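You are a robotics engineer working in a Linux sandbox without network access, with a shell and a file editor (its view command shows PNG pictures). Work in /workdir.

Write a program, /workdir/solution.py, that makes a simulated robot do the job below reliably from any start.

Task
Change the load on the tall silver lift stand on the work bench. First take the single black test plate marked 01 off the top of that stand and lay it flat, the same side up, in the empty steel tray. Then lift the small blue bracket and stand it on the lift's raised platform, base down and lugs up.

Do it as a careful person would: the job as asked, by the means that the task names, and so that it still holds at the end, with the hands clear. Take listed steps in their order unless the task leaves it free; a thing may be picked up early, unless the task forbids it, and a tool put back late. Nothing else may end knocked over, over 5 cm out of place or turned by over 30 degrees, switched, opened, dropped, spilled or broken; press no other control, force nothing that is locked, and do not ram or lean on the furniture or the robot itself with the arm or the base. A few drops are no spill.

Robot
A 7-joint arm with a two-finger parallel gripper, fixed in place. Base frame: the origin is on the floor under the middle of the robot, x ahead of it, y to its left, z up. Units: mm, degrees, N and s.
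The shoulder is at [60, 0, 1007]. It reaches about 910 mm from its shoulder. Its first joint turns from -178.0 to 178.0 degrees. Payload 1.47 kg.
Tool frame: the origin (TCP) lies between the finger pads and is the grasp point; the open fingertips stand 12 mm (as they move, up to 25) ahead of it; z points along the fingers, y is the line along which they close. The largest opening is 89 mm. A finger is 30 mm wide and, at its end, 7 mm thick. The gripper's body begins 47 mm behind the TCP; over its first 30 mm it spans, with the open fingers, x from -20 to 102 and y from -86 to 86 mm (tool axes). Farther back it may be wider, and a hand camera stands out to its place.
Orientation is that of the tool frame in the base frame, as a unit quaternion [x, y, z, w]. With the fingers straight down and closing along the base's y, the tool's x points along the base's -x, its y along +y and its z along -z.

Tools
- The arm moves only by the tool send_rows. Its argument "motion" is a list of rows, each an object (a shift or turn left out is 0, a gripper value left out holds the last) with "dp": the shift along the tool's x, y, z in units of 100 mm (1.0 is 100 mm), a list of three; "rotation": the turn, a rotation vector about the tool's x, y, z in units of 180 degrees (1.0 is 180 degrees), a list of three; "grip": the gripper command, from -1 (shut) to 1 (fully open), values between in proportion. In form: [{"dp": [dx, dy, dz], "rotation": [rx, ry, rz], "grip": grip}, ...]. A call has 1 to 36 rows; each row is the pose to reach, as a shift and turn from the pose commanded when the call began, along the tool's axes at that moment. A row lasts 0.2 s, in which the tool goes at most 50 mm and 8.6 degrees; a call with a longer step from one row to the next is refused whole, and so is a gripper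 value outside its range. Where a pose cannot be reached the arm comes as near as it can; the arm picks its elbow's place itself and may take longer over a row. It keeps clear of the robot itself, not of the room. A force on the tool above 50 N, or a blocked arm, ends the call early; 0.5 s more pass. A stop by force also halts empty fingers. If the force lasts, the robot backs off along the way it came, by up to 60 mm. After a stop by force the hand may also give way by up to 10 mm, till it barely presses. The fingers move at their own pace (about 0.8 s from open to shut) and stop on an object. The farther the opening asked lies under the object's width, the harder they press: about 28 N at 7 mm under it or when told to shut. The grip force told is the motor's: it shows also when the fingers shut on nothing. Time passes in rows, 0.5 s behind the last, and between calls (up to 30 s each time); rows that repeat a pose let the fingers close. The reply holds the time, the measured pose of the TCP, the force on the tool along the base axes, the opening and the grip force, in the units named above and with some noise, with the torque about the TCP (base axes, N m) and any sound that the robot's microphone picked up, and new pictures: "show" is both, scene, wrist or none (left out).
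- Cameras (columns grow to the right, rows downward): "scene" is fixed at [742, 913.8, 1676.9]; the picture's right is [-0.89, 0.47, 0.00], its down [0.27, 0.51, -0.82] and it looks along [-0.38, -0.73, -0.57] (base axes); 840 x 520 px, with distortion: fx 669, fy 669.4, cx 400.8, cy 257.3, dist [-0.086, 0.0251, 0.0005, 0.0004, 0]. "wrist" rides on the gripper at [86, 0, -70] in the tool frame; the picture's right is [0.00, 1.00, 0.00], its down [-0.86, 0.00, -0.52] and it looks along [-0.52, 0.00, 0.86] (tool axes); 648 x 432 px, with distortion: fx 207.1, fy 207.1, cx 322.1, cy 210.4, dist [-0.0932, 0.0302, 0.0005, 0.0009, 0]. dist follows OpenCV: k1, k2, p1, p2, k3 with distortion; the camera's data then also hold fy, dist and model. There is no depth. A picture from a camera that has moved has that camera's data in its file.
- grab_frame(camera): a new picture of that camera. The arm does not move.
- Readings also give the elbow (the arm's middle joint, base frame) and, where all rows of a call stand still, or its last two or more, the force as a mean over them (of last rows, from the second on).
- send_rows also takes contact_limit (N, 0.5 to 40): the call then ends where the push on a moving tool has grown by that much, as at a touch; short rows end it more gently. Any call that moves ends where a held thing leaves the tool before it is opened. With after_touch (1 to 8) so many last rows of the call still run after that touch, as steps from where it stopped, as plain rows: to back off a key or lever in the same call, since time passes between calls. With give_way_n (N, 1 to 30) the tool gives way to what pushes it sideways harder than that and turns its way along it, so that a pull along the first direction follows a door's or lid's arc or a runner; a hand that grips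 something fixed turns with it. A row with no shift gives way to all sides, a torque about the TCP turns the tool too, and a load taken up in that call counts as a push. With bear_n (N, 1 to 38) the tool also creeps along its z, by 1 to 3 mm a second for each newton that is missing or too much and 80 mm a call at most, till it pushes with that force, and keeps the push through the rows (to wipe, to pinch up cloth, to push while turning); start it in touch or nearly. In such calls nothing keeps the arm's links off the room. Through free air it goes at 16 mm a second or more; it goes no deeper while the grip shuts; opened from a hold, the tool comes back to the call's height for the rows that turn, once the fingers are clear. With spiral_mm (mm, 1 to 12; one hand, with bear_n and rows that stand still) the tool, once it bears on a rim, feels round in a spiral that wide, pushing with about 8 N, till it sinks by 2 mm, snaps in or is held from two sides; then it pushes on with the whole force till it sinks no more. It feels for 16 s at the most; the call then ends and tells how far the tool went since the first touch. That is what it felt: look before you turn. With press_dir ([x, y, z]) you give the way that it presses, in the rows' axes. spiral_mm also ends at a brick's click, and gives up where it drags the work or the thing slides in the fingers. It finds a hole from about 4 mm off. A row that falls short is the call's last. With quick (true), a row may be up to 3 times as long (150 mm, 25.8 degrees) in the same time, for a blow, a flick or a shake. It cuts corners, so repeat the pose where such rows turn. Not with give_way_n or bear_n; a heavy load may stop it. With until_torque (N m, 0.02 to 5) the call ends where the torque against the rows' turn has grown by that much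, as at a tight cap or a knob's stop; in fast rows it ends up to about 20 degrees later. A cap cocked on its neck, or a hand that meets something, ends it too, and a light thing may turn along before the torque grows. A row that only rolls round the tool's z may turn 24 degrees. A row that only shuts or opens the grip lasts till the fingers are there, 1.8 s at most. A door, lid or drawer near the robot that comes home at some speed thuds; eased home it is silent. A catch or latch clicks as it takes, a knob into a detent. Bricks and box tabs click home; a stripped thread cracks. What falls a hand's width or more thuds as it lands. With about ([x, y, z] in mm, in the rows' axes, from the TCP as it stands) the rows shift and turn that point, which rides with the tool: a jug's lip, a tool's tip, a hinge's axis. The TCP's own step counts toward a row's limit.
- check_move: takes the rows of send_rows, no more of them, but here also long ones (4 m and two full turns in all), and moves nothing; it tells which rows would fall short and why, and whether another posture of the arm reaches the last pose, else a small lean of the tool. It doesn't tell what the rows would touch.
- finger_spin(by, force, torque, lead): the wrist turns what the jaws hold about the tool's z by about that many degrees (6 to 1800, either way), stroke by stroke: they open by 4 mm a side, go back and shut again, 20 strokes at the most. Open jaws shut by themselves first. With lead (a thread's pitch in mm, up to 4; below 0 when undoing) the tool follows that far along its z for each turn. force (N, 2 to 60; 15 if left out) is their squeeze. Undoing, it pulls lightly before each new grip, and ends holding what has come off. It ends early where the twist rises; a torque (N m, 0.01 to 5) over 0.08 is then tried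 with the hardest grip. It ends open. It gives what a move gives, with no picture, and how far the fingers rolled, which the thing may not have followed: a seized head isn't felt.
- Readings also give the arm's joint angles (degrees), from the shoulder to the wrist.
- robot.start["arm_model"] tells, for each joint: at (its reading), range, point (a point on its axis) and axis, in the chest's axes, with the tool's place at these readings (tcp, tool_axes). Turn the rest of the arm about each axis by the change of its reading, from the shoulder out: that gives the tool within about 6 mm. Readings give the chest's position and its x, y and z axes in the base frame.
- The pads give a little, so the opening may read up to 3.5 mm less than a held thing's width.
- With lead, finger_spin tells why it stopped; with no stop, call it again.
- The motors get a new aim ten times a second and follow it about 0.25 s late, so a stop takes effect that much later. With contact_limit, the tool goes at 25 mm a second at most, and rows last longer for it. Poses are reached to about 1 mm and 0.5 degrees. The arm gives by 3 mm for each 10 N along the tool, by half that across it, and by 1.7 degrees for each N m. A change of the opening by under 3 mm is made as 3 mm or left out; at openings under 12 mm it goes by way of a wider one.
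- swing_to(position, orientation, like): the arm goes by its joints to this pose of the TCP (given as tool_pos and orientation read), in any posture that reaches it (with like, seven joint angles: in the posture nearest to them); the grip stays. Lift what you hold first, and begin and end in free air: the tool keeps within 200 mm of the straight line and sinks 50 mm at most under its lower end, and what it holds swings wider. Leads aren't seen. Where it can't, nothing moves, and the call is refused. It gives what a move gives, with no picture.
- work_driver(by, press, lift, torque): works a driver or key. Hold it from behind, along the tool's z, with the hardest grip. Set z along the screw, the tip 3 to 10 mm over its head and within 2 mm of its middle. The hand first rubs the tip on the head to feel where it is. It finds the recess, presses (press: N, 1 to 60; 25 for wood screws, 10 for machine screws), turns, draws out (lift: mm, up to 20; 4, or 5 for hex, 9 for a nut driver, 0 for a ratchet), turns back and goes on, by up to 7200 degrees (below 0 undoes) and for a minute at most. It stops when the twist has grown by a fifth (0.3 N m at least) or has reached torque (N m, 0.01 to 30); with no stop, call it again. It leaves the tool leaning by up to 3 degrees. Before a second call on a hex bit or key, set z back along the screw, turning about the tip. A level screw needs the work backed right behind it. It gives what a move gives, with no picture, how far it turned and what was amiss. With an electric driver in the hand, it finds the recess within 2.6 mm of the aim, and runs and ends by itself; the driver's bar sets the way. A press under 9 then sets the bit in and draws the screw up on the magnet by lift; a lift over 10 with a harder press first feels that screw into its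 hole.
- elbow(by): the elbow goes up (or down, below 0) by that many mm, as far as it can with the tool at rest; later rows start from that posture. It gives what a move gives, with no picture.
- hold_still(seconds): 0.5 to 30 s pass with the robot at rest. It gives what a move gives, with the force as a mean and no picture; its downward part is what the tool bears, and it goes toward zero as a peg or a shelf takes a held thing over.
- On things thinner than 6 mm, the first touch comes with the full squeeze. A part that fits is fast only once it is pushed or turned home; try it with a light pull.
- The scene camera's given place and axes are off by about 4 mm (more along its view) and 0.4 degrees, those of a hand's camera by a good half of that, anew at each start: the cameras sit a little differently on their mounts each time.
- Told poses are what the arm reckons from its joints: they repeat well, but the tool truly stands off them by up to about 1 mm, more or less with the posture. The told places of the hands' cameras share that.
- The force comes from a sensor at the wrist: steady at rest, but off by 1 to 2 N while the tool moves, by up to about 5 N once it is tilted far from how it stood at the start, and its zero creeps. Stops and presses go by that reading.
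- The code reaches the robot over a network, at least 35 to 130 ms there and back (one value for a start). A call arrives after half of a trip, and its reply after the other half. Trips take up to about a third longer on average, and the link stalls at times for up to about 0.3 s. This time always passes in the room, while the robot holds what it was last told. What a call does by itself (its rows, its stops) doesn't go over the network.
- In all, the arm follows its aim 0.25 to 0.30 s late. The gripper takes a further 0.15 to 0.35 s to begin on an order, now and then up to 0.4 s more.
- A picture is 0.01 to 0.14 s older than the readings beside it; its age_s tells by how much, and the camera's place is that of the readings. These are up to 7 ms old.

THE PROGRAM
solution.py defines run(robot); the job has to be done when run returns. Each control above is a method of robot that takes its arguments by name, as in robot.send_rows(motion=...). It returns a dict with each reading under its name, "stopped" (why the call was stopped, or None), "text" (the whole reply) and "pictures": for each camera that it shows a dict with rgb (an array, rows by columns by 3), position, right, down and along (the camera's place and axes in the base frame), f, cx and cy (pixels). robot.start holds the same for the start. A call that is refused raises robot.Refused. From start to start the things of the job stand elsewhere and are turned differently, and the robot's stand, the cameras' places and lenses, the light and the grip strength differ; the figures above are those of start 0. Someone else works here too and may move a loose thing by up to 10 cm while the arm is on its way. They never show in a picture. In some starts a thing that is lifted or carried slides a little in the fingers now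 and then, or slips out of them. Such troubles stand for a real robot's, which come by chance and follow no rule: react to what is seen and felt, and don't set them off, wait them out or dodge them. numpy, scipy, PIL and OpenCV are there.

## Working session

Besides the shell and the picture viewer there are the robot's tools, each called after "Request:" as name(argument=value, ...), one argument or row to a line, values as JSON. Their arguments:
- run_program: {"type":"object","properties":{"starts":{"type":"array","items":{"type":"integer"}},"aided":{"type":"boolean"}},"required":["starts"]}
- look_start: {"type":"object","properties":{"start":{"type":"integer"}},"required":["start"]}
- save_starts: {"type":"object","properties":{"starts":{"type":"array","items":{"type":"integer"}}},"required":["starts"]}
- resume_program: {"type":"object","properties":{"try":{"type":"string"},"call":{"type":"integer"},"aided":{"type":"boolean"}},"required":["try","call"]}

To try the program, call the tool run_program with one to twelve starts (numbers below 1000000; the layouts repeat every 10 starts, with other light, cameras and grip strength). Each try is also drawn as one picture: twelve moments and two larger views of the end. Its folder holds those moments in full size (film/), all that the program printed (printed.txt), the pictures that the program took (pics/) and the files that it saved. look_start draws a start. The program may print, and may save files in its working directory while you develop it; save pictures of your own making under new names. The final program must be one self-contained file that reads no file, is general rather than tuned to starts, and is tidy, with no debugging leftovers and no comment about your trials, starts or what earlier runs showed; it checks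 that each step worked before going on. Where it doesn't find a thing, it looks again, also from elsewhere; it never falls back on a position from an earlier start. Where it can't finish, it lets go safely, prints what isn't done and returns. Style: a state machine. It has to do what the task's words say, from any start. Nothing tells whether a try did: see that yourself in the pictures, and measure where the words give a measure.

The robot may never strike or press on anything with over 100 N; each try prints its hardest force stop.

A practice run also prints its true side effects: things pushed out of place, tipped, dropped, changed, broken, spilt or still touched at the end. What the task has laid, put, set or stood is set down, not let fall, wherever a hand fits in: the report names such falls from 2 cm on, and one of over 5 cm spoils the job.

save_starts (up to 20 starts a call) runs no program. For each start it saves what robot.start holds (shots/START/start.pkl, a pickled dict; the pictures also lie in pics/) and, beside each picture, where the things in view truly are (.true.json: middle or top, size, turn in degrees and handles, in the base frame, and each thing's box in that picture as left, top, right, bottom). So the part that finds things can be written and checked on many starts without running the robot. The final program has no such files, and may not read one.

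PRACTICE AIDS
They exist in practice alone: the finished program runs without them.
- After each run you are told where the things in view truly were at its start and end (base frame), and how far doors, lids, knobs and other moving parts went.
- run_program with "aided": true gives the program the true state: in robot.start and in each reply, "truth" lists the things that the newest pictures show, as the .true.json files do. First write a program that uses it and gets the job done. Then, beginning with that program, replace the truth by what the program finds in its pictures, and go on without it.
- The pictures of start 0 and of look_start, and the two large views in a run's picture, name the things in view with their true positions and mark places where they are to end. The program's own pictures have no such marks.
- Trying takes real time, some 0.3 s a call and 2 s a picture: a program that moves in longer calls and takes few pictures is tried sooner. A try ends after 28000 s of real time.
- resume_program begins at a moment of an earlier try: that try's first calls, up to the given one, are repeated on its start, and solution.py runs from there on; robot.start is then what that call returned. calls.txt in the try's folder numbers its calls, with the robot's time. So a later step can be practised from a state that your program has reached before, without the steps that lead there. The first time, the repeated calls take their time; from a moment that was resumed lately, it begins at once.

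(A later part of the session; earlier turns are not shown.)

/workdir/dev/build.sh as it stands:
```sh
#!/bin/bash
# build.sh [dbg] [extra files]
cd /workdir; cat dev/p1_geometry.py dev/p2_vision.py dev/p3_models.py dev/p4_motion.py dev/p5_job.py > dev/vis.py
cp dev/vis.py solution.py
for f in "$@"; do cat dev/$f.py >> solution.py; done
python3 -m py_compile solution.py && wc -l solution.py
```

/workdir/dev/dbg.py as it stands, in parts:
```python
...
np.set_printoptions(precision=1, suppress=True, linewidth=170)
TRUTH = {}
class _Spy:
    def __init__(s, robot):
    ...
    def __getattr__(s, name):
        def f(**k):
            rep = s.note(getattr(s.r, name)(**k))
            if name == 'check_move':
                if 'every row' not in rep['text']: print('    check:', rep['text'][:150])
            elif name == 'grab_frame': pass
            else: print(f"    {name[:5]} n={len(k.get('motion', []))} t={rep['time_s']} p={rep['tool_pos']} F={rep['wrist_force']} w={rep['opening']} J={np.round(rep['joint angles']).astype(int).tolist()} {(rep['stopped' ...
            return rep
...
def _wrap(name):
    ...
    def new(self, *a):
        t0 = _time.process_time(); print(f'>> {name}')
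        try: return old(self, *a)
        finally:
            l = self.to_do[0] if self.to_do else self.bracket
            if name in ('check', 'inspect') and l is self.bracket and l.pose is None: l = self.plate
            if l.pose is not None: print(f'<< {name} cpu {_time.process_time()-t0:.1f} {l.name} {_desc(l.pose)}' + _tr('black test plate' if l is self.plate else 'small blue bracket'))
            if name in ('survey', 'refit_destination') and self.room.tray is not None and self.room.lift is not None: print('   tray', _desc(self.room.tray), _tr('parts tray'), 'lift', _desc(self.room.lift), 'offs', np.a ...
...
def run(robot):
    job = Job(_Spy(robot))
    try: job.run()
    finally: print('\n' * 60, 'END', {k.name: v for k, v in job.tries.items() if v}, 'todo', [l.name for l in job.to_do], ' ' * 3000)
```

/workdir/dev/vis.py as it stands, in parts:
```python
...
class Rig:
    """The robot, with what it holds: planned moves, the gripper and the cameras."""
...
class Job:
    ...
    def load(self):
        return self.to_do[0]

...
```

```bash
cd /workdir && cat dev/mont.py; python3 dev/mont.py /tmp/m.png 2 1.2 runs/007_start3/pics/{005,009,068,076,079,090}_wrist.png
```

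```text
import sys,cv2,numpy as np
out=sys.argv[1]; cols=int(sys.argv[2]); sc=float(sys.argv[3]); fs=sys.argv[4:]
ims=[cv2.imread(f) for f in fs]
w=int(max(i.shape[1] for i in ims)*sc); h=int(max(i.shape[0] for i in ims)*sc)
T=[]
for f,i in zip(fs,ims):
    i=cv2.resize(i,None,fx=sc,fy=sc,interpolation=cv2.INTER_CUBIC if sc>1 else cv2.INTER_AREA); c=np.zeros((h,w,3),np.uint8); c[:i.shape[0],:i.shape[1]]=i[:h,:w]
    cv2.putText(c,'/'.join(f.split('/')[-3:])[-38:],(4,14),0,0.45,(255,0,255),1); T.append(c)
while len(T)%cols: T.append(np.zeros((h,w,3),np.uint8))
cv2.imwrite(out,np.vstack([np.hstack(T[k:k+cols]) for k in range(0,len(T),cols)]))
```

View /tmp/m.png

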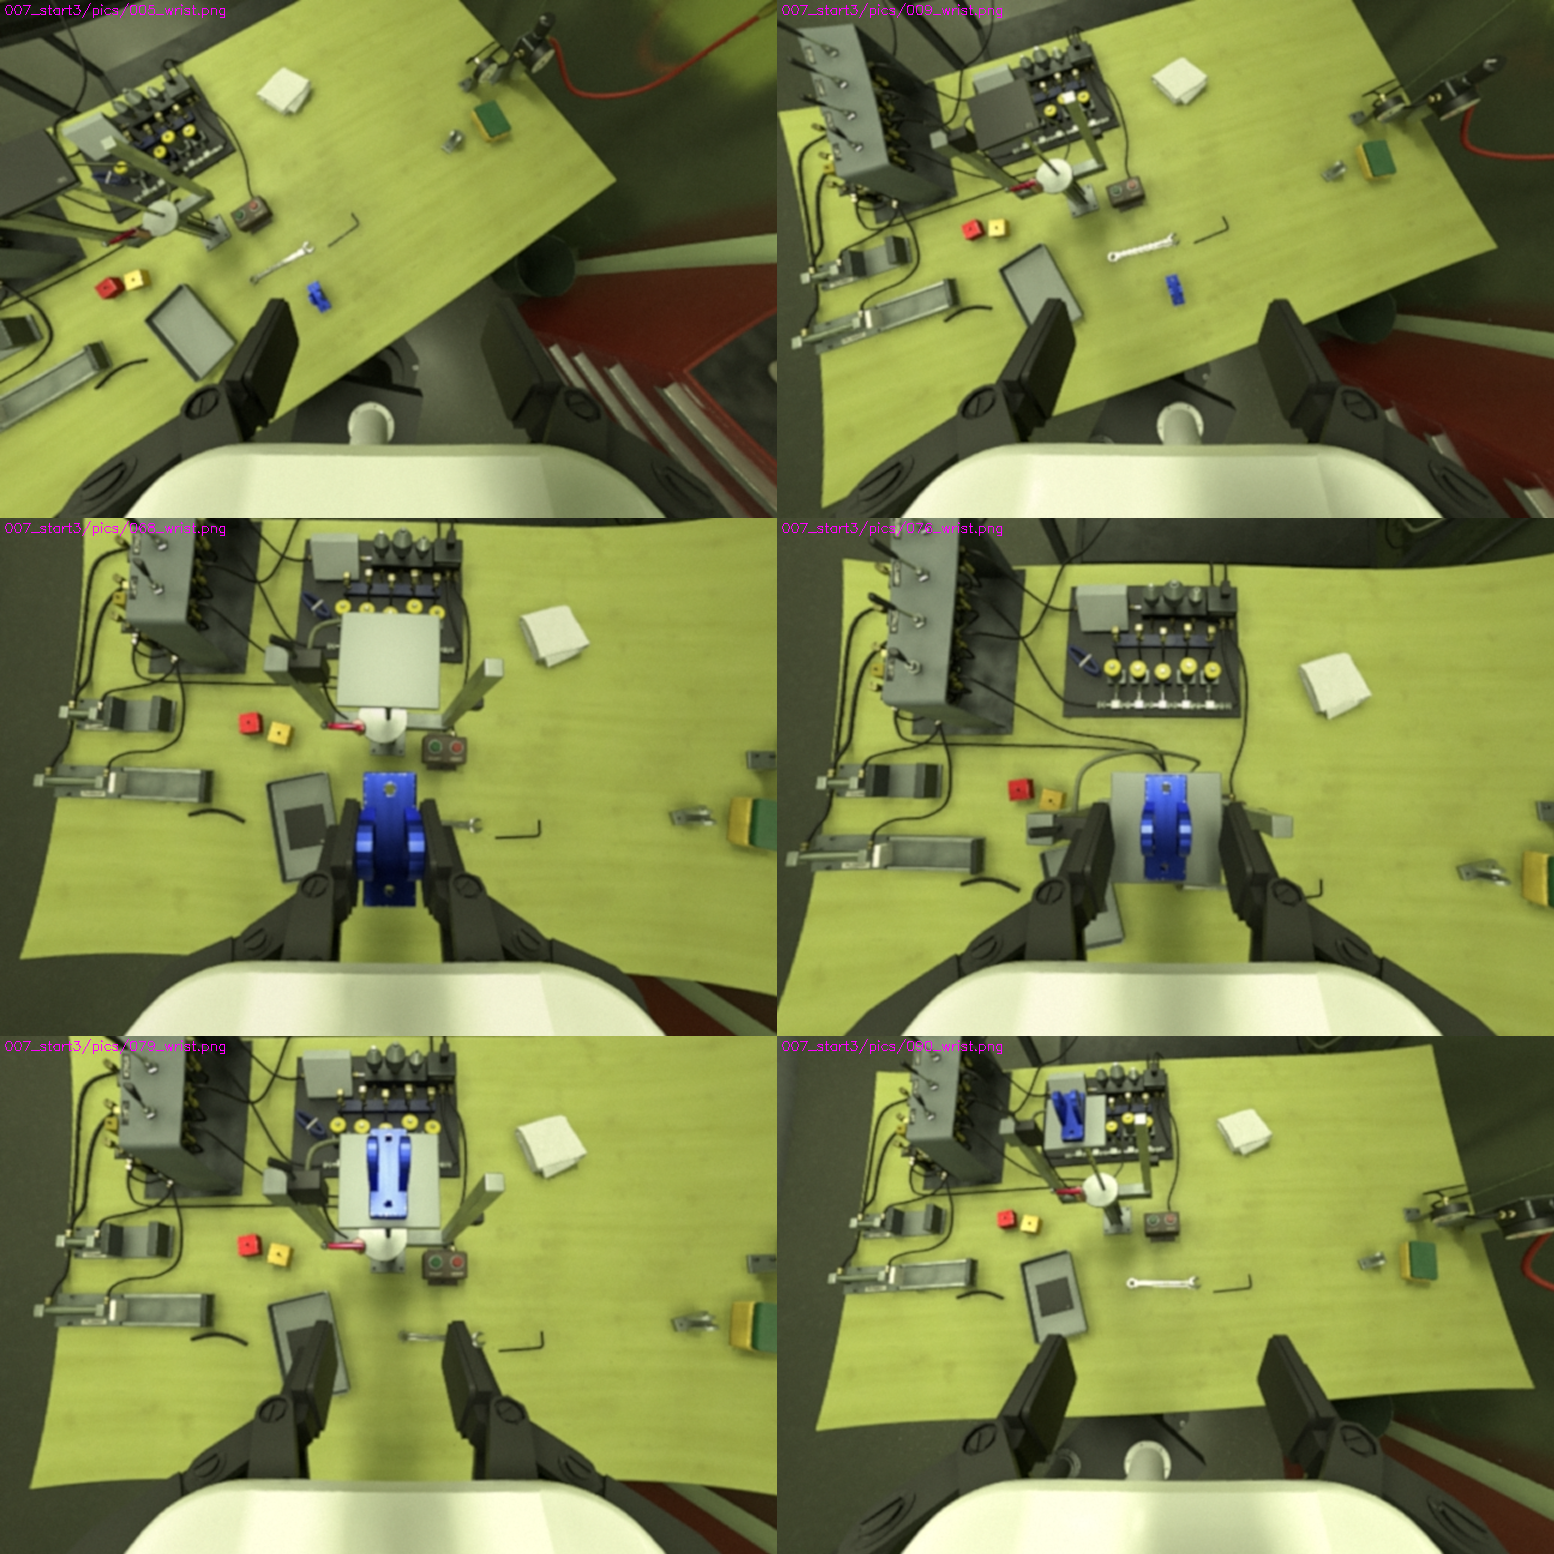

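```bash
cd /workdir && python3 - <<'E'
import json
d=json.load(open('shots/3/pics/000_scene.true.json')) if __import__('os').path.exists('shots/3/pics/000_scene.true.json') else None
print(json.dumps(d)[:2500])
E
ls shots/3 shots/3/pics
```

```text
{"time_s": 0.0, "things": [{"name": "black test plate", "centre": [491.0, 478.0, 1216.0], "size": [80.0, 80.0, 5.0], "yaw": -43.0, "tilt": 0, "foot_top_z": [1213.0, 1218.0], "box": [214, 261, 306, 335]}, {"name": "parts tray", "top": [254.0, 459.0, 903.0], "size": [188.0, 114.0], "yaw": 58.0}, {"name": "small blue bracket", "centre": [394.0, 180.0, 919.0], "size": [70.0, 28.0, 38.0], "yaw": 42.0, "tilt": 0, "foot_top_z": [900.0, 938.0], "box": [377, 275, 417, 306]}, {"name": "lift platen top", "top": [491.0, 478.0, 1213.0], "size": [84.0, 84.0], "yaw": -45.0}]}
shots/3:
pics
start.pkl

shots/3/pics:
000_scene.json
000_scene.png
000_scene.true.json
000_wrist.json
000_wrist.png
000_wrist.true.json
```

```bash
cd /workdir && python3 - <<'E'
s=open('dev/dbg.py').read()
s=s.replace("""            elif name == 'grab_frame': pass
""","""            elif name == 'grab_frame': LAST['pic'] = rep['pictures'][k['camera']]; LAST['camera'] = k['camera']
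""")
s=s.replace("""{(rep['stopped'] or '')[:50]}")""","""L={_platen()} {(rep['stopped'] or '')[:50]}")""")
s=s.replace("TRUTH = {}\n","""TRUTH = {}; LAST = {'n': 0, 'state': []}
import pickle as _pk
def _platen():
    t = TRUTH.get('lift platen'); return t and [v for k, v in t.items() if k not in ('name', 'centre', 'size', 'box', 'yaw', 'tilt', 'foot_top_z')][:1] or (TRUTH.get('lift platen top') or {}).get('top', [0, 0, 0])[2]
_look = Rig.look
def _new_look(rig):
    v = _look(rig); LAST['n'] += 1; job = LAST['job']
    print(f"    view {LAST['n']:03d}")
    _pk.dump(dict(pic=LAST['pic'], tool=rig.pose, opening=rig.opening, held=rig.held and rig.held.name, held_pose=rig.held and rig.held_pose,
                  offsets=list(rig.offsets), truth=dict(TRUTH), state=list(LAST['state']), lift=rig.room.lift, tray=rig.room.tray,
                  plate=job.plate.pose, bracket=job.bracket.pose), open(f"v_{LAST['n']:03d}.pkl", 'wb'))
    return v
Rig.look = _new_look
""")
s=s.replace("t0 = _time.process_time(); print(f'>> {name}')","t0 = _time.process_time(); print(f'>> {name}'); LAST['state'].append(name)")
s=s.replace("        finally:\n            l = self","        finally:\n            LAST['state'].pop()\n            l = self")
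s=s.replace("    job = Job(_Spy(robot))\n","    job = LAST['job'] = Job(_Spy(robot))\n")
open('dev/dbg.py','w').write(s)
E
dev/build.sh dbg
```

```text
1428 solution.py
```

Request:
run_program(
  starts=[0,4,5,6],
  aided=true,
)

```text
start 0: the program ran to its end; ended at 637 s after 678 calls; force stops 0; side effects: plate on the floor; plate was dropped, not set down; picture: runs/008_start0/film.png
truly, at the start (base frame, mm): black test plate middle [597.0, 514.0, 1216.0], turned -43.0 degrees; parts tray top [333.0, 363.0, 903.0], turned -64.0 degrees; small blue bracket middle [533.0, 88.0, 919.0], turned 169.0 degrees; lift platen top top [597.0, 514.0, 1213.0], turned -45.0 degrees
truly, at the end (base frame, mm): black test plate middle [47.0, 306.0, 2.0], turned 147.0 degrees; parts tray top [333.0, 363.0, 903.0], turned -64.0 degrees; small blue bracket middle [533.0, 88.0, 919.0], turned 169.0 degrees; lift platen top top [597.0, 514.0, 1214.0], turned -45.0 degrees; steel parts tray middle [333.0, 363.0, 911.0], turned -64.0 degrees; hose offcut middle [259.0, 611.0, 905.0], turned -45.0 degrees
truly, parts that move: lift platen slides from 0 (shut) to 100 (open) mm: 100 at the start, 99.7 to 100 on the way, 100 at the end; air start button slides from 0 (shut) to 3 (open) mm: -0 at the start, -0 to -0 on the way, -0 at the end; air vent button slides from 0 (shut) to 3 (open) mm: -0 at the start, -0 to -0 on the way, -0 at the end; lift lever turns from -25 (shut) to 25 (open) degrees: 25 at the start, 25 to 25 on the way, 25 at the end

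start 4: the program ran to its end; ended at 47 s after 63 calls; force stops 0; side effects: none; picture: runs/008_start4/film.png
truly, at the start (base frame, mm): black test plate middle [561.0, 478.0, 1216.0], turned -43.0 degrees; parts tray top [406.0, 450.0, 903.0], turned 123.0 degrees; small blue bracket middle [573.0, -15.0, 919.0], turned 7.0 degrees; lift platen top top [561.0, 478.0, 1213.0], turned -45.0 degrees
truly, at the end (base frame, mm): black test plate middle [561.0, 478.0, 1216.0], turned -43.0 degrees; parts tray top [406.0, 450.0, 903.0], turned 123.0 degrees; small blue bracket middle [573.0, -15.0, 919.0], turned 7.0 degrees; lift platen top top [561.0, 478.0, 1213.0], turned -45.0 degrees
truly, parts that move: lift platen slides from 0 (shut) to 100 (open) mm: 100 at the start, 100 to 100 on the way, 100 at the end

start 5: the program ran to its end; ended at 408 s after 243 calls; force stops 0; side effects: none; picture: runs/008_start5/film.png
truly, at the start (base frame, mm): black test plate middle [561.0, 478.0, 1216.0], turned -43.0 degrees; parts tray top [330.0, 381.0, 903.0], turned -133.0 degrees; small blue bracket middle [532.0, 77.0, 919.0], turned -17.0 degrees; lift platen top top [561.0, 478.0, 1213.0], turned -45.0 degrees; lift platen middle [561.0, 478.0, 1181.0], slid to 100.0 (shut 0.0, open 100.0)
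truly, at the end (base frame, mm): black test plate middle [329.0, 381.0, 906.0], turned -43.0 degrees; parts tray top [330.0, 381.0, 903.0], turned -133.0 degrees; small blue bracket middle [437.0, 235.0, 919.0], turned 45.0 degrees; lift platen top top [561.0, 478.0, 1204.0], turned -45.0 degrees; spanner middle [551.0, 258.0, 904.0], turned -48.0 degrees; steel parts tray middle [330.0, 381.0, 911.0], turned -133.0 degrees; lift platen middle [561.0, 478.0, 1172.0], slid to 90.5 (shut 0.0, open 100.0); air start button middle [611.0, 402.0, 938.0], slid to -0.0 (shut 0.0, open 3.0); air vent button middle [639.0, 374.0, 938.0], slid to -0.0 (shut 0.0, open 3.0); hex key middle [657.0, 138.0, 902.0], turned -42.0 degrees; spacer block middle [440.0, 600.0, 912.0], turned -57.0 degrees; hose offcut middle [228.0, 571.0, 905.0], turned -45.0 degrees
truly, parts that move: lift platen slides from 0 (shut) to 100 (open) mm: 100 at the start, 90.5 to 100 on the way, 90.5 at the end; air start button slides from 0 (shut) to 3 (open) mm: -0 at the start, -0 to -0 on the way, -0 at the end; air vent button slides from 0 (shut) to 3 (open) mm: -0 at the start, -0 to -0 on the way, -0 at the end; lift lever turns from -25 (shut) to 25 (open) degrees: 25 at the start, 25 to 25 on the way, 25 at the end

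start 6: the program ran to its end; ended at 171 s after 117 calls; force stops 0; side effects: none; picture: runs/008_start6/film.png
truly, at the start (base frame, mm): black test plate middle [526.0, 443.0, 1216.0], turned -43.0 degrees; parts tray top [175.0, 377.0, 903.0], turned 137.0 degrees; small blue bracket middle [245.0, 234.0, 919.0], turned -140.0 degrees; lift platen top top [526.0, 443.0, 1213.0], turned -45.0 degrees; lift platen middle [526.0, 443.0, 1181.0], slid to 100.0 (shut 0.0, open 100.0); steel parts tray middle [175.0, 377.0, 911.0], turned 137.0 degrees
truly, at the end (base frame, mm): black test plate middle [174.0, 376.0, 906.0], turned -43.0 degrees; parts tray top [175.0, 377.0, 903.0], turned 137.0 degrees; small blue bracket middle [528.0, 444.0, 1230.0], turned 45.0 degrees; lift platen top top [526.0, 443.0, 1211.0], turned -45.0 degrees; lift platen middle [526.0, 443.0, 1178.0], slid to 97.2 (shut 0.0, open 100.0)
truly, parts that move: lift platen slides from 0 (shut) to 100 (open) mm: 100 at the start, 97.2 to 100 on the way, 97.2 at the end; air start button slides from 0 (shut) to 3 (open) mm: -0 at the start, -0 to -0 on the way, -0 at the end; air vent button slides from 0 (shut) to 3 (open) mm: -0 at the start, -0 to -0 on the way, -0 at the end; lift lever turns from -25 (shut) to 25 (open) degrees: 25 at the start, 25 to 25 on the way, 25 at the end; pusher slides from 0 (shut) to 112 (open) mm: 0 at the start, 0 to 0 on the way, 0 at the end
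```

```bash
cd /workdir && grep -v '^\s*$' runs/008_start0/printed.txt | cut -c1-200 | head -75
```

```text
>> survey
    send_ n=32 t=7.4 p=[411.1, 76.5, 1369.9] F=[0.5, -0.1, -0.1] w=88.7 J=[32, -35, -11, 96, -8, 79, 0] L=1213.0 
    view 001
    send_ n=7 t=9.7 p=[335.4, 234.0, 1371.3] F=[0.3, 0.0, -0.1] w=88.7 J=[36, -34, 4, 95, -2, 79, 7] L=['slides'] 
    view 002
<< survey cpu 4.9 the test plate [ 737.5  543.4 1186.5] yaw 44.4 slope 0.0 TRUE [597.0, 514.0, 1216.0] -43.0 tilt 0 [1213.0, 1218.0]
   tray [332.5 365.9 900. ] yaw 115.7 slope 0.0  TRUE [333.0, 363.0, 903.0] -64.0 tilt None None lift [ 737.5  543.4 1184. ] yaw 44.4 slope 0.0 offs [[2.41, 0.47, 1.45]]
>> pick
<< pick cpu 2.1 the test plate [ 737.5  543.4 1186.5] yaw 44.4 slope 0.0 TRUE [597.0, 514.0, 1216.0] -43.0 tilt 0 [1213.0, 1218.0]
PICK: there is no way to grip the test plate
>> inspect
<< inspect cpu 0.0 the test plate [ 737.5  543.4 1186.5] yaw 44.4 slope 0.0 TRUE [597.0, 514.0, 1216.0] -43.0 tilt 0 [1213.0, 1218.0]
>> survey
    send_ n=2 t=17.6 p=[341.2, 224.4, 1370.1] F=[0.2, 0.1, -0.1] w=88.7 J=[39, -34, 0, 96, 0, 78, 0] L=['slides'] 
    view 003
    send_ n=9 t=20.3 p=[418.7, 23.1, 1370.1] F=[0.4, 0.0, -0.1] w=88.7 J=[34, -36, -18, 94, -7, 81, -7] L=['slides'] 
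    view 004
<< survey cpu 4.7 the test plate [ 598.2  516.3 1214.6] yaw 46.6 slope 0.0 TRUE [597.0, 514.0, 1216.0] -43.0 tilt 0 [1213.0, 1218.0]
   tray [332.3 365.4 900. ] yaw 115.8 slope 0.0  TRUE [333.0, 363.0, 903.0] -64.0 tilt None None lift [ 598.2  516.3 1212.1] yaw 46.6 slope 0.0 offs [[2.41, 0.47, 1.45], [2.77, 0.65, 1.26]]
>> pick
   PLAN pick az 47 tilt 50 width 80.0 at [0.5 0.  6.9] cost 1.72 J [42. -3. -0. 95.  5. 38. -7.]
    send_ n=17 t=30.2 p=[513.1, 427.0, 1265.1] F=[-0.1, -0.2, 0.0] w=88.7 J=[45, -3, -2, 95, 5, 38, -7] L=['slides'] 
    send_ n=2 t=31.2 p=[513.1, 427.0, 1265.2] F=[0.1, -0.4, 0.0] w=85.9 J=[45, -3, -2, 95, 5, 38, -7] L=['slides'] 
>> refit_load
    view 005
<< refit_load cpu 0.1 the test plate [ 597.1  513.5 1213.5] yaw 46.4 slope 0.0 TRUE [597.0, 514.0, 1216.0] -43.0 tilt 0 [1213.0, 1218.0]
    send_ n=8 t=33.5 p=[597.5, 513.2, 1252.7] F=[0.3, -0.1, -0.1] w=85.9 J=[45, 25, -2, 61, 5, 44, -5] L=['slides'] 
>> refit_load
    view 006
<< refit_load cpu 0.1 the test plate [ 596.5  513.  1214.3] yaw 47.0 slope 0.0 TRUE [597.0, 514.0, 1216.0] -43.0 tilt 0 [1213.0, 1218.0]
    send_ n=1 t=34.5 p=[597.0, 513.4, 1254.2] F=[0.3, -0.1, 0.1] w=85.9 J=[44, 24, -2, 61, 5, 44, -6] L=['slides'] 
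    send_ n=1 t=35.3 p=[597.5, 513.2, 1252.6] F=[0.0, -0.2, 0.0] w=85.9 J=[44, 24, -2, 62, 6, 44, -6] L=['slides'] 
    send_ n=4 t=36.7 p=[597.0, 513.2, 1238.0] F=[0.3, -0.3, 0.0] w=85.9 J=[46, 23, -5, 66, 8, 41, -7] L=['slides'] 
    send_ n=9 t=39.1 p=[596.5, 513.4, 1221.7] F=[0.3, -0.2, -0.1] w=85.9 J=[46, 22, -4, 70, 8, 38, -8] L=['slides'] 
    send_ n=1 t=39.9 p=[596.6, 513.3, 1221.8] F=[0.4, -0.3, -0.2] w=85.9 J=[46, 22, -4, 70, 8, 38, -8] L=['slides'] 
    send_ n=1 t=40.7 p=[596.4, 513.1, 1221.1] F=[0.1, -0.3, 0.1] w=85.9 J=[46, 22, -4, 70, 8, 38, -8] L=['slides'] 
    send_ n=2 t=42.6 p=[596.9, 512.9, 1221.5] F=[2.6, -0.7, 2.2] w=80.0 J=[46, 22, -4, 70, 8, 38, -8] L=['slides'] 
    send_ n=7 t=44.6 p=[596.6, 513.9, 1253.0] F=[0.2, -0.2, -0.5] w=80.0 J=[46, 24, -4, 62, 7, 44, -7] L=['slides'] 
    send_ n=8 t=46.8 p=[510.8, 423.0, 1263.1] F=[0.3, 0.0, -0.8] w=80.0 J=[46, -3, -4, 96, 5, 38, -7] L=['slides'] 
<< pick cpu 1.4 the test plate [ 596.5  513.  1214.3] yaw 47.0 slope 0.0 TRUE [510.0, 423.0, 1257.0] -43.0 tilt 1 [1254.0, 1260.0]
>> place
   PLAN place final True [332.  365.9 924.9] az 116 tilt 50 cost 0.56 J [  35.  -14.   -4.  122.   52.   74. -101.]
    send_ n=14 t=50.4 p=[332.4, 367.0, 989.1] F=[-0.3, -0.5, -0.1] w=80.0 J=[63, -9, -28, 133, 55, 60, -113] L=['slides'] 
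>> refit_destination
    view 007
    send_ n=6 t=52.5 p=[331.9, 367.2, 1119.8] F=[-0.5, -0.4, -0.2] w=80.0 J=[60, -16, -25, 120, 46, 71, -95] L=['slides'] 
    view 008
    send_ n=15 t=56.8 p=[319.7, 249.4, 1370.3] F=[0.4, -0.2, -0.3] w=80.0 J=[28, -34, 7, 95, 10, 80, -7] L=['slides'] 
    view 009
    send_ n=9 t=59.5 p=[415.8, 55.5, 1369.9] F=[0.3, 0.1, -0.4] w=80.0 J=[20, -34, -11, 94, 5, 80, -16] L=['slides'] 
    view 010
<< refit_destination cpu 1.3 the test plate [ 596.5  513.  1214.3] yaw 47.0 slope 0.0 TRUE [414.0, 55.0, 1364.0] -64.0 tilt 10 [1354.0, 1373.0]
   tray [333.3 365.8 900. ] yaw 115.9 slope 0.0  TRUE [333.0, 363.0, 903.0] -64.0 tilt None None lift [ 596.5  513.  1211.8] yaw 47.0 slope 0.0 offs [[2.41, 0.47, 1.45], [2.77, 0.65, 1.26], [2.54, 0.1
   PLAN place final True [333.1 366.3 924.9] az 116 tilt 50 cost 0.52 J [  35.  -13.   -4.  122.   52.   74. -101.]
    send_ n=20 t=64.9 p=[332.5, 364.4, 989.2] F=[-0.2, -0.3, -0.3] w=80.0 J=[80, -11, -44, 133, 51, 58, -111] L=['slides'] 
>> refit_destination
    view 011
    send_ n=6 t=67.0 p=[331.7, 363.9, 1119.5] F=[-0.5, -0.3, -0.4] w=80.0 J=[78, -20, -40, 121, 39, 67, -91] L=['slides'] 
    view 012
<< refit_destination cpu 0.4 the test plate [ 596.5  513.  1214.3] yaw 47.0 slope 0.0 TRUE [332.0, 364.0, 1113.0] 27.0 tilt 1 [1110.0, 1116.0]
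   tray [333.6 361.7 900. ] yaw 115.7 slope 0.0  TRUE [333.0, 363.0, 903.0] -64.0 tilt None None lift [ 596.5  513.  1211.8] yaw 47.0 slope 0.0 offs [[2.41, 0.47, 1.45], [2.77, 0.65, 1.26], [2.54, 0.1
   PLAN place final True [333.4 362.2 924.9] az 116 tilt 50 cost 0.31 J [  35.  -14.   -4.  122.   52.   74. -101.]
    send_ n=6 t=69.3 p=[333.2, 363.0, 989.1] F=[-0.3, -0.3, -0.1] w=80.0 J=[82, -12, -47, 134, 51, 57, -110] L=['slides'] 
>> refit_destination
    view 013
    send_ n=6 t=71.3 p=[334.0, 362.9, 1119.7] F=[-0.5, -0.3, -0.4] w=80.0 J=[78, -20, -40, 121, 40, 67, -91] L=['slides'] 
    view 014
<< refit_destination cpu 0.5 the test plate [ 596.5  513.  1214.3] yaw 47.0 slope 0.0 TRUE [334.0, 363.0, 1113.0] 26.0 tilt 0 [1110.0, 1116.0]
   tray [333.7 361.8 900. ] yaw 115.6 slope 0.0  TRUE [333.0, 363.0, 903.0] -64.0 tilt None None lift [ 596.5  513.  1211.8] yaw 47.0 slope 0.0 offs [[2.41, 0.47, 1.45], [2.77, 0.65, 1.26], [2.54, 0.1
   PLAN place final True [333.5 362.2 924.9] az 116 tilt 50 cost 0.31 J [  35.  -14.   -4.  122.   52.   74. -101.]
    send_ n=6 t=73.8 p=[333.0, 361.9, 989.9] F=[-0.1, -0.2, -0.3] w=80.0 J=[82, -13, -46, 134, 50, 56, -110] L=['slides'] 
>> refit_destination
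    view 015
    send_ n=6 t=75.8 p=[333.4, 362.5, 1120.2] F=[-0.3, 0.0, -0.5] w=80.0 J=[79, -20, -40, 121, 39, 66, -90] L=['slides'] 
    view 016
```

View /workdir/runs/008_start0/film.png

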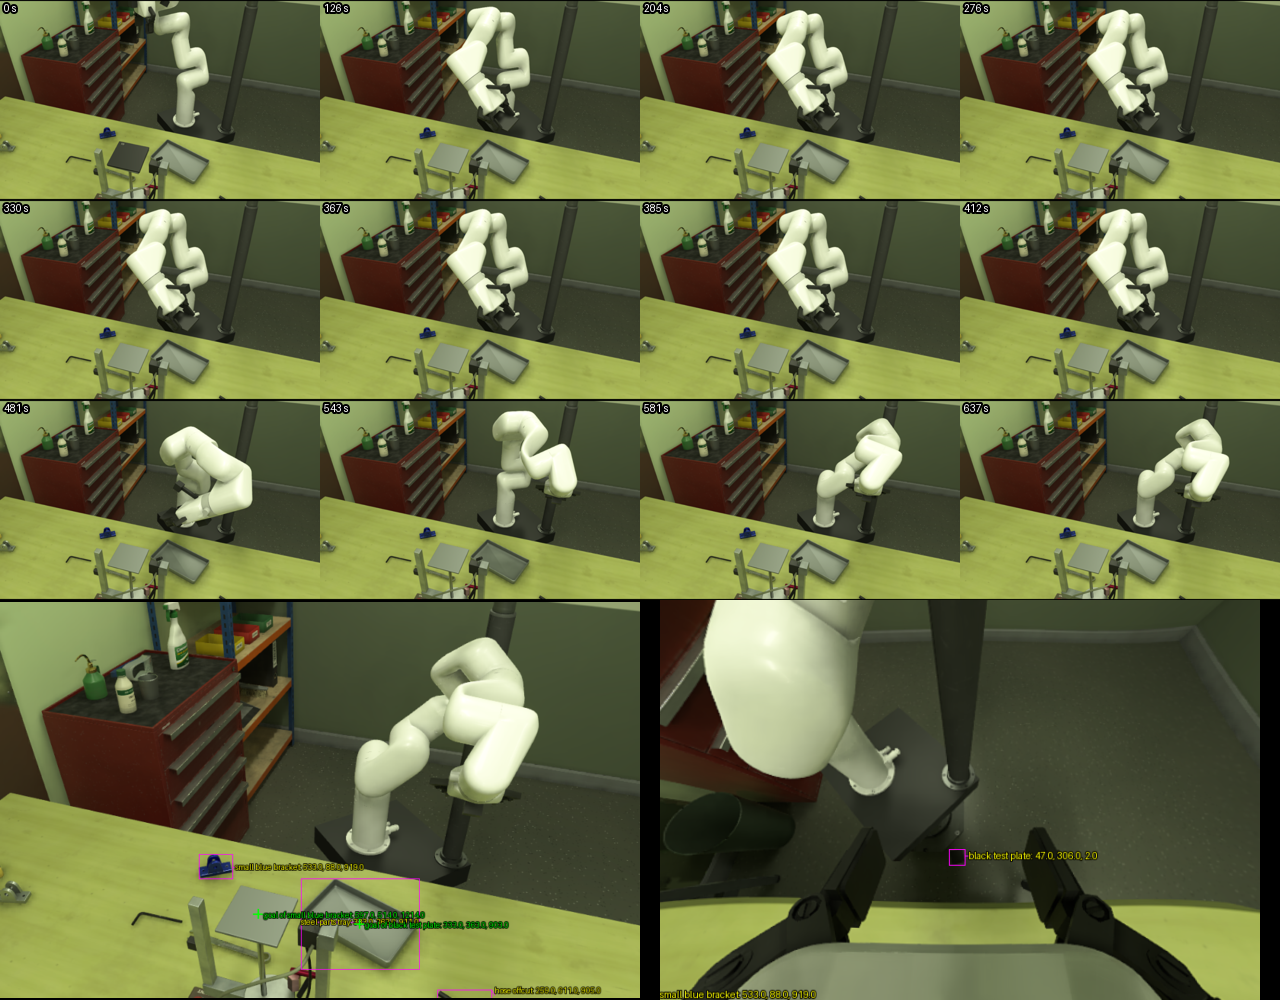

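```bash
cd /workdir && grep -v '^\s*$' runs/008_start0/printed.txt | cut -c1-200 | grep -v "view\|refit_dest\|   tray\|cpu" | tail -40; echo ======; grep -v '^\s*$' runs/008_start4/printed.txt | cut -c1-200 | head -75
```

```text
    send_ n=6 t=526.1 p=[346.9, 334.5, 1119.9] F=[0.3, -0.3, -1.3] w=80.0 J=[72, 16, -3, 80, -38, 117, 126] L=['slides'] 
    send_ n=19 t=531.2 p=[402.1, 116.1, 1370.0] F=[-0.2, -0.2, -0.9] w=80.0 J=[89, -47, -26, 92, -39, 91, 18] L=['slides'] 
    send_ n=9 t=533.8 p=[406.2, -100.5, 1369.5] F=[0.1, -0.4, -0.7] w=80.0 J=[76, -56, -27, 88, -48, 102, 12] L=['slides'] 
   PLAN place final True [ 50.8 318.3 924.9] az -135 tilt 50 cost 1.17 J [  73.    2.   -1.   99.   25.  123. -147.]
    swing n=0 t=538.8 p=[50.2, 318.6, 1100.4] F=[-0.4, -0.3, -0.8] w=80.0 J=[77, 2, -4, 99, 25, 123, -147] L=['slides'] 
    send_ n=5 t=540.5 p=[50.7, 317.2, 989.0] F=[-0.5, -0.4, -0.9] w=80.0 J=[76, 4, -2, 114, 23, 107, -154] L=['slides'] 
    send_ n=6 t=542.5 p=[50.8, 317.9, 1119.6] F=[-0.5, -0.5, -0.6] w=80.0 J=[74, 2, -1, 96, 26, 126, -146] L=['slides'] 
    swing n=0 t=546.5 p=[400.7, 115.8, 1370.6] F=[0.0, -0.4, -0.5] w=80.0 J=[0, -33, 4, 94, 19, 82, -23] L=['slides'] 
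    send_ n=9 t=549.2 p=[406.4, -100.2, 1369.3] F=[0.2, -0.2, -0.8] w=80.0 J=[-5, -30, -14, 91, 14, 85, -31] L=['slides'] 
   PLAN place final True [ 93.6 277.8 924.9] az -135 tilt 50 cost 1.27 J [  68.   -2.   -2.  104.   20.  125. -154.]
    send_ n=30 t=557.9 p=[94.4, 279.5, 991.3] F=[-0.4, -0.2, -0.9] w=80.0 J=[-35, -48, 81, 114, 35, 129, 163] L=['slides'] 
    send_ n=6 t=560.0 p=[93.8, 278.9, 1121.8] F=[-0.6, 0.1, -1.1] w=80.0 J=[-40, -47, 72, 94, 29, 149, 159] L=['slides'] 
    send_ n=33 t=567.9 p=[399.6, 115.7, 1369.7] F=[0.0, -0.2, -0.7] w=80.0 J=[52, -37, -17, 95, -13, 80, 1] L=['slides'] 
    send_ n=9 t=570.5 p=[407.1, -100.6, 1371.0] F=[-0.1, -0.1, -0.6] w=80.0 J=[46, -43, -30, 90, -21, 87, -6] L=['slides'] 
   PLAN place final True [ 78.5 291.2 924.9] az -135 tilt 50 cost 1.27 J [  70.   -1.   -2.  102.   21.  124. -152.]
    send_ n=30 t=578.4 p=[77.9, 292.1, 990.8] F=[-0.5, -0.3, -0.9] w=80.0 J=[-34, -47, 82, 112, 37, 130, 166] L=['slides'] 
    send_ n=6 t=580.4 p=[77.6, 291.5, 1120.6] F=[-0.5, -0.3, -1.1] w=80.0 J=[-39, -46, 73, 93, 32, 149, 165] L=['slides'] 
    send_ n=33 t=588.3 p=[399.8, 115.4, 1370.4] F=[0.1, -0.5, -0.6] w=80.0 J=[54, -38, -18, 95, -14, 81, 2] L=['slides'] 
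    send_ n=9 t=590.9 p=[405.9, -101.5, 1369.5] F=[0.4, -0.2, -0.7] w=80.0 J=[47, -45, -30, 90, -22, 87, -5] L=['slides'] 
PLACE: the place for the test plate keeps moving
>> place
   PLAN place final True [ 70.9 298.6 924.9] az -135 tilt 50 cost 1.21 J [  71.   -0.   -1.  102.   23.  124. -151.]
    send_ n=30 t=598.7 p=[71.2, 300.1, 989.0] F=[-0.4, -0.1, -0.8] w=80.0 J=[-34, -47, 84, 111, 39, 130, 168] L=['slides'] 
    send_ n=6 t=600.8 p=[71.3, 300.4, 1119.9] F=[-0.2, -0.1, -1.0] w=80.0 J=[-39, -46, 74, 92, 35, 149, 168] L=['slides'] 
PLACE: no place to look from can be reached
>> place
   PLAN place final True [ 49.7 319.8 924.9] az -135 tilt 50 cost 2.44 J [  73.    2.   -1.   99.   25.  123. -147.]
    send_ n=6 t=603.9 p=[49.6, 319.1, 989.0] F=[-0.1, 0.0, -0.8] w=80.0 J=[-33, -45, 86, 109, 42, 129, 174] L=['slides'] 
    send_ n=6 t=605.9 p=[49.7, 319.6, 1119.4] F=[-0.5, -0.1, -1.2] w=80.0 J=[-38, -44, 77, 90, 40, 149, 175] L=['slides'] 
PLACE: no place to look from can be reached
>> give_up
    send_ n=36 t=614.8 p=[49.1, 319.8, 1049.8] F=[-0.3, -0.1, -0.9] w=80.0 J=[-34, -45, 81, 101, 40, 138, 175] L=['slides'] 
    send_ n=36 t=622.6 p=[49.6, 319.6, 979.3] F=[-0.4, -0.2, -0.9] w=80.0 J=[-33, -47, 86, 110, 43, 129, 173] L=['slides'] 
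    send_ n=35 t=630.2 p=[49.5, 319.9, 909.8] F=[-0.4, -0.2, -0.8] w=80.0 J=[-36, -46, 96, 116, 45, 118, 174] L=['slides'] 
    send_ n=35 t=633.1 p=[49.5, 319.6, 889.3] F=[-0.5, 0.0, -0.6] w=80.0 J=[-37, -47, 98, 117, 46, 116, 172] L=['slides'] stopped in row 12: the force on the tool changed b
    send_ n=2 t=634.5 p=[49.6, 319.7, 889.3] F=[-0.3, -0.2, -0.4] w=85.9 J=[-37, -48, 98, 117, 46, 116, 172] L=['slides'] 
    send_ n=9 t=637.0 p=[50.4, 320.0, 1100.6] F=[-0.4, -0.1, -0.7] w=85.9 J=[-37, -44, 78, 93, 40, 146, 175] L=['slides'] 
Not done: lay the test plate in the tray, the same side up. Last trouble: no place to look from can be reached
Not done: stand the blue bracket on the lift's platform. Last trouble: no place to look from can be reached
 END {'SURVEY': 2, 'INSPECT': 1, 'PICK': 2, 'PLACE': 26} todo ['the test plate', 'the blue bracket']                                                                                                    
======
>> survey
    send_ n=29 t=6.9 p=[312.4, 255.9, 1370.4] F=[1.0, -0.4, 0.7] w=88.8 J=[23, -36, 12, 95, 9, 79, -2] L=['slides'] 
    view 001
    send_ n=7 t=9.3 p=[404.4, 106.2, 1370.0] F=[0.9, 0.0, 1.2] w=88.8 J=[17, -34, -2, 95, 5, 79, -8] L=['slides'] 
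    view 002
<< survey cpu 4.9 the test plate [ 563.8  482.4 1216.4] yaw 46.7 slope 0.0 TRUE [561.0, 478.0, 1216.0] -43.0 tilt 0 [1213.0, 1218.0]
SURVEY: the test plate or the tray is not to be seen
>> survey
    send_ n=3 t=15.4 p=[415.1, 54.9, 1369.8] F=[0.8, -0.1, 1.6] w=88.8 J=[18, -34, -10, 94, 6, 80, -17] L=['slides'] 
    view 003
    send_ n=9 t=18.2 p=[320.7, 249.8, 1369.3] F=[1.2, -0.3, 0.6] w=88.8 J=[26, -35, 8, 96, 11, 79, -8] L=['slides'] 
    view 004
<< survey cpu 4.7 the test plate [ 157.9  240.9 1234.4] yaw 44.9 slope 0.0 TRUE [561.0, 478.0, 1216.0] -43.0 tilt 0 [1213.0, 1218.0]
SURVEY: the test plate or the tray is not to be seen
>> survey
    send_ n=6 t=24.8 p=[195.6, 333.8, 1370.6] F=[1.0, 0.0, 0.4] w=88.8 J=[36, -36, 13, 95, 20, 82, -14] L=['slides'] 
    view 005
    check: would fall short: row 1 (row 1: the arm would meet the robot's body; short by 97.0 mm and 8.0 degrees; no clear posture reaches the last pose from her
    check: would fall short: row 1, 2 (row 1: the arm would meet the robot's body; short by 97.0 mm and 8.0 degrees; no clear posture reaches the last pose from 
    check: would fall short: row 2, 3 (row 2: the arm would meet the robot's body; short by 97.0 mm and 8.0 degrees; no clear posture reaches the last pose from 
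    check: would fall short: row 3, 4 (row 3: the arm would meet the robot's body; short by 108.0 mm and 8.0 degrees; no clear posture reaches the last pose from
    swing n=0 t=27.3 p=[90.2, 378.2, 1320.5] F=[0.4, 0.0, -0.1] w=88.8 J=[68, -25, 10, 89, 7, 90, -5] L=['slides'] 
    check: would fall short: row 1 (row 1: the arm would meet the robot's body; short by 83.0 mm and 16.0 degrees; no clear posture reaches the last pose from he
    check: would fall short: row 1, 2 (row 1: the arm would meet the robot's body; short by 83.0 mm and 16.0 degrees; no clear posture reaches the last pose from
    check: would fall short: row 2, 3 (row 2: the arm would meet the robot's body; short by 83.0 mm and 16.0 degrees; no clear posture reaches the last pose from
    check: would fall short: row 2, 3, 4 (row 2: the arm would meet the robot's body; short by 23.0 mm and 5.0 degrees; no clear posture reaches the last pose fr
    check: would fall short: row 1 (row 1: the arm would meet the robot's body; short by 83.0 mm and 4.0 degrees; no clear posture reaches the last pose from her
    check: would fall short: row 1, 2 (row 1: the arm would meet the robot's body; short by 83.0 mm and 4.0 degrees; no clear posture reaches the last pose from 
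    check: would fall short: row 2, 3 (row 2: the arm would meet the robot's body; short by 83.0 mm and 4.0 degrees; no clear posture reaches the last pose from 
    check: would fall short: row 2, 3, 4 (row 2: the arm would meet the robot's body; short by 19.0 mm and 1.0 degrees; no clear posture reaches the last pose fr
<< survey cpu 0.9 the test plate [ 157.9  240.9 1234.4] yaw 44.9 slope 0.0 TRUE [561.0, 478.0, 1216.0] -43.0 tilt 0 [1213.0, 1218.0]
SURVEY: no place to look from can be reached
>> survey
    send_ n=11 t=32.0 p=[325.1, 246.0, 1368.2] F=[1.3, 0.2, 0.2] w=88.8 J=[56, -34, -10, 95, 1, 79, -10] L=['slides'] 
    view 006
    send_ n=9 t=34.8 p=[415.8, 48.7, 1369.9] F=[1.0, 0.1, 0.6] w=88.8 J=[49, -37, -26, 91, -5, 84, -17] L=['slides'] 
    view 007
<< survey cpu 4.6 the test plate [ 560.2  478.  1217. ] yaw 46.7 slope 0.0 TRUE [561.0, 478.0, 1216.0] -43.0 tilt 0 [1213.0, 1218.0]
SURVEY: the test plate or the tray is not to be seen
>> survey
    send_ n=15 t=43.0 p=[191.6, 336.5, 1370.3] F=[1.1, 0.3, 0.7] w=88.8 J=[52, -34, 11, 95, 1, 79, 8] L=['slides'] 
    view 008
    check: would fall short: row 1 (row 1: the arm would meet the robot's body; short by 141.0 mm and 12.0 degrees; no clear posture reaches the last pose from h
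    check: would fall short: row 1, 2 (row 1: the arm would meet the robot's body; short by 141.0 mm and 12.0 degrees; no clear posture reaches the last pose fro
    check: would fall short: row 2, 3 (row 2: the arm would meet the robot's body; short by 141.0 mm and 12.0 degrees; no clear posture reaches the last pose fro
    check: would fall short: row 2, 3, 4 (row 2: the arm would meet the robot's body; short by 42.0 mm and 3.0 degrees; no clear posture reaches the last pose fr
    swing n=0 t=45.0 p=[85.5, 378.8, 1320.5] F=[0.6, -0.2, -0.3] w=88.8 J=[69, -24, 10, 89, 7, 90, -6] L=['slides'] 
    check: would fall short: row 1 (row 1: the arm would meet the robot's body; short by 93.0 mm and 21.0 degrees; no clear posture reaches the last pose from he
    check: would fall short: row 1, 2 (row 1: the arm would meet the robot's body; short by 93.0 mm and 21.0 degrees; no clear posture reaches the last pose from
    check: would fall short: row 2, 3 (row 2: the arm would meet the robot's body; short by 93.0 mm and 21.0 degrees; no clear posture reaches the last pose from
    check: would fall short: row 2, 3, 4 (row 2: the arm would meet the robot's body; short by 38.0 mm and 9.0 degrees; no clear posture reaches the last pose fr
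    check: would fall short: row 1 (row 1: the arm would meet the robot's body; short by 92.0 mm and 10.0 degrees; no clear posture reaches the last pose from he
    check: would fall short: row 1, 2 (row 1: the arm would meet the robot's body; short by 92.0 mm and 10.0 degrees; no clear posture reaches the last pose from
    check: would fall short: row 2, 3 (row 2: the arm would meet the robot's body; short by 92.0 mm and 10.0 degrees; no clear posture reaches the last pose from
    check: would fall short: row 2, 3, 4 (row 2: the arm would meet the robot's body; short by 28.0 mm and 3.0 degrees; no clear posture reaches the last pose fr
<< survey cpu 0.6 the test plate [ 560.2  478.  1217. ] yaw 46.7 slope 0.0 TRUE [561.0, 478.0, 1216.0] -43.0 tilt 0 [1213.0, 1218.0]
SURVEY: no place to look from can be reached
>> give_up
    send_ n=1 t=47.3 p=[85.8, 379.0, 1320.2] F=[0.9, 0.4, 0.0] w=88.8 J=[69, -24, 10, 89, 7, 90, -6] L=['slides'] 
Not done: lay the test plate in the tray, the same side up. Last trouble: no place to look from can be reached
Not done: stand the blue bracket on the lift's platform. Last trouble: no place to look from can be reached
<< give_up cpu 0.0 the test plate [ 560.2  478.  1217. ] yaw 46.7 slope 0.0 TRUE [561.0, 478.0, 1216.0] -43.0 tilt 0 [1213.0, 1218.0]
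 END {'SURVEY': 6} todo ['the test plate', 'the blue bracket']                                                                                                                                          
```

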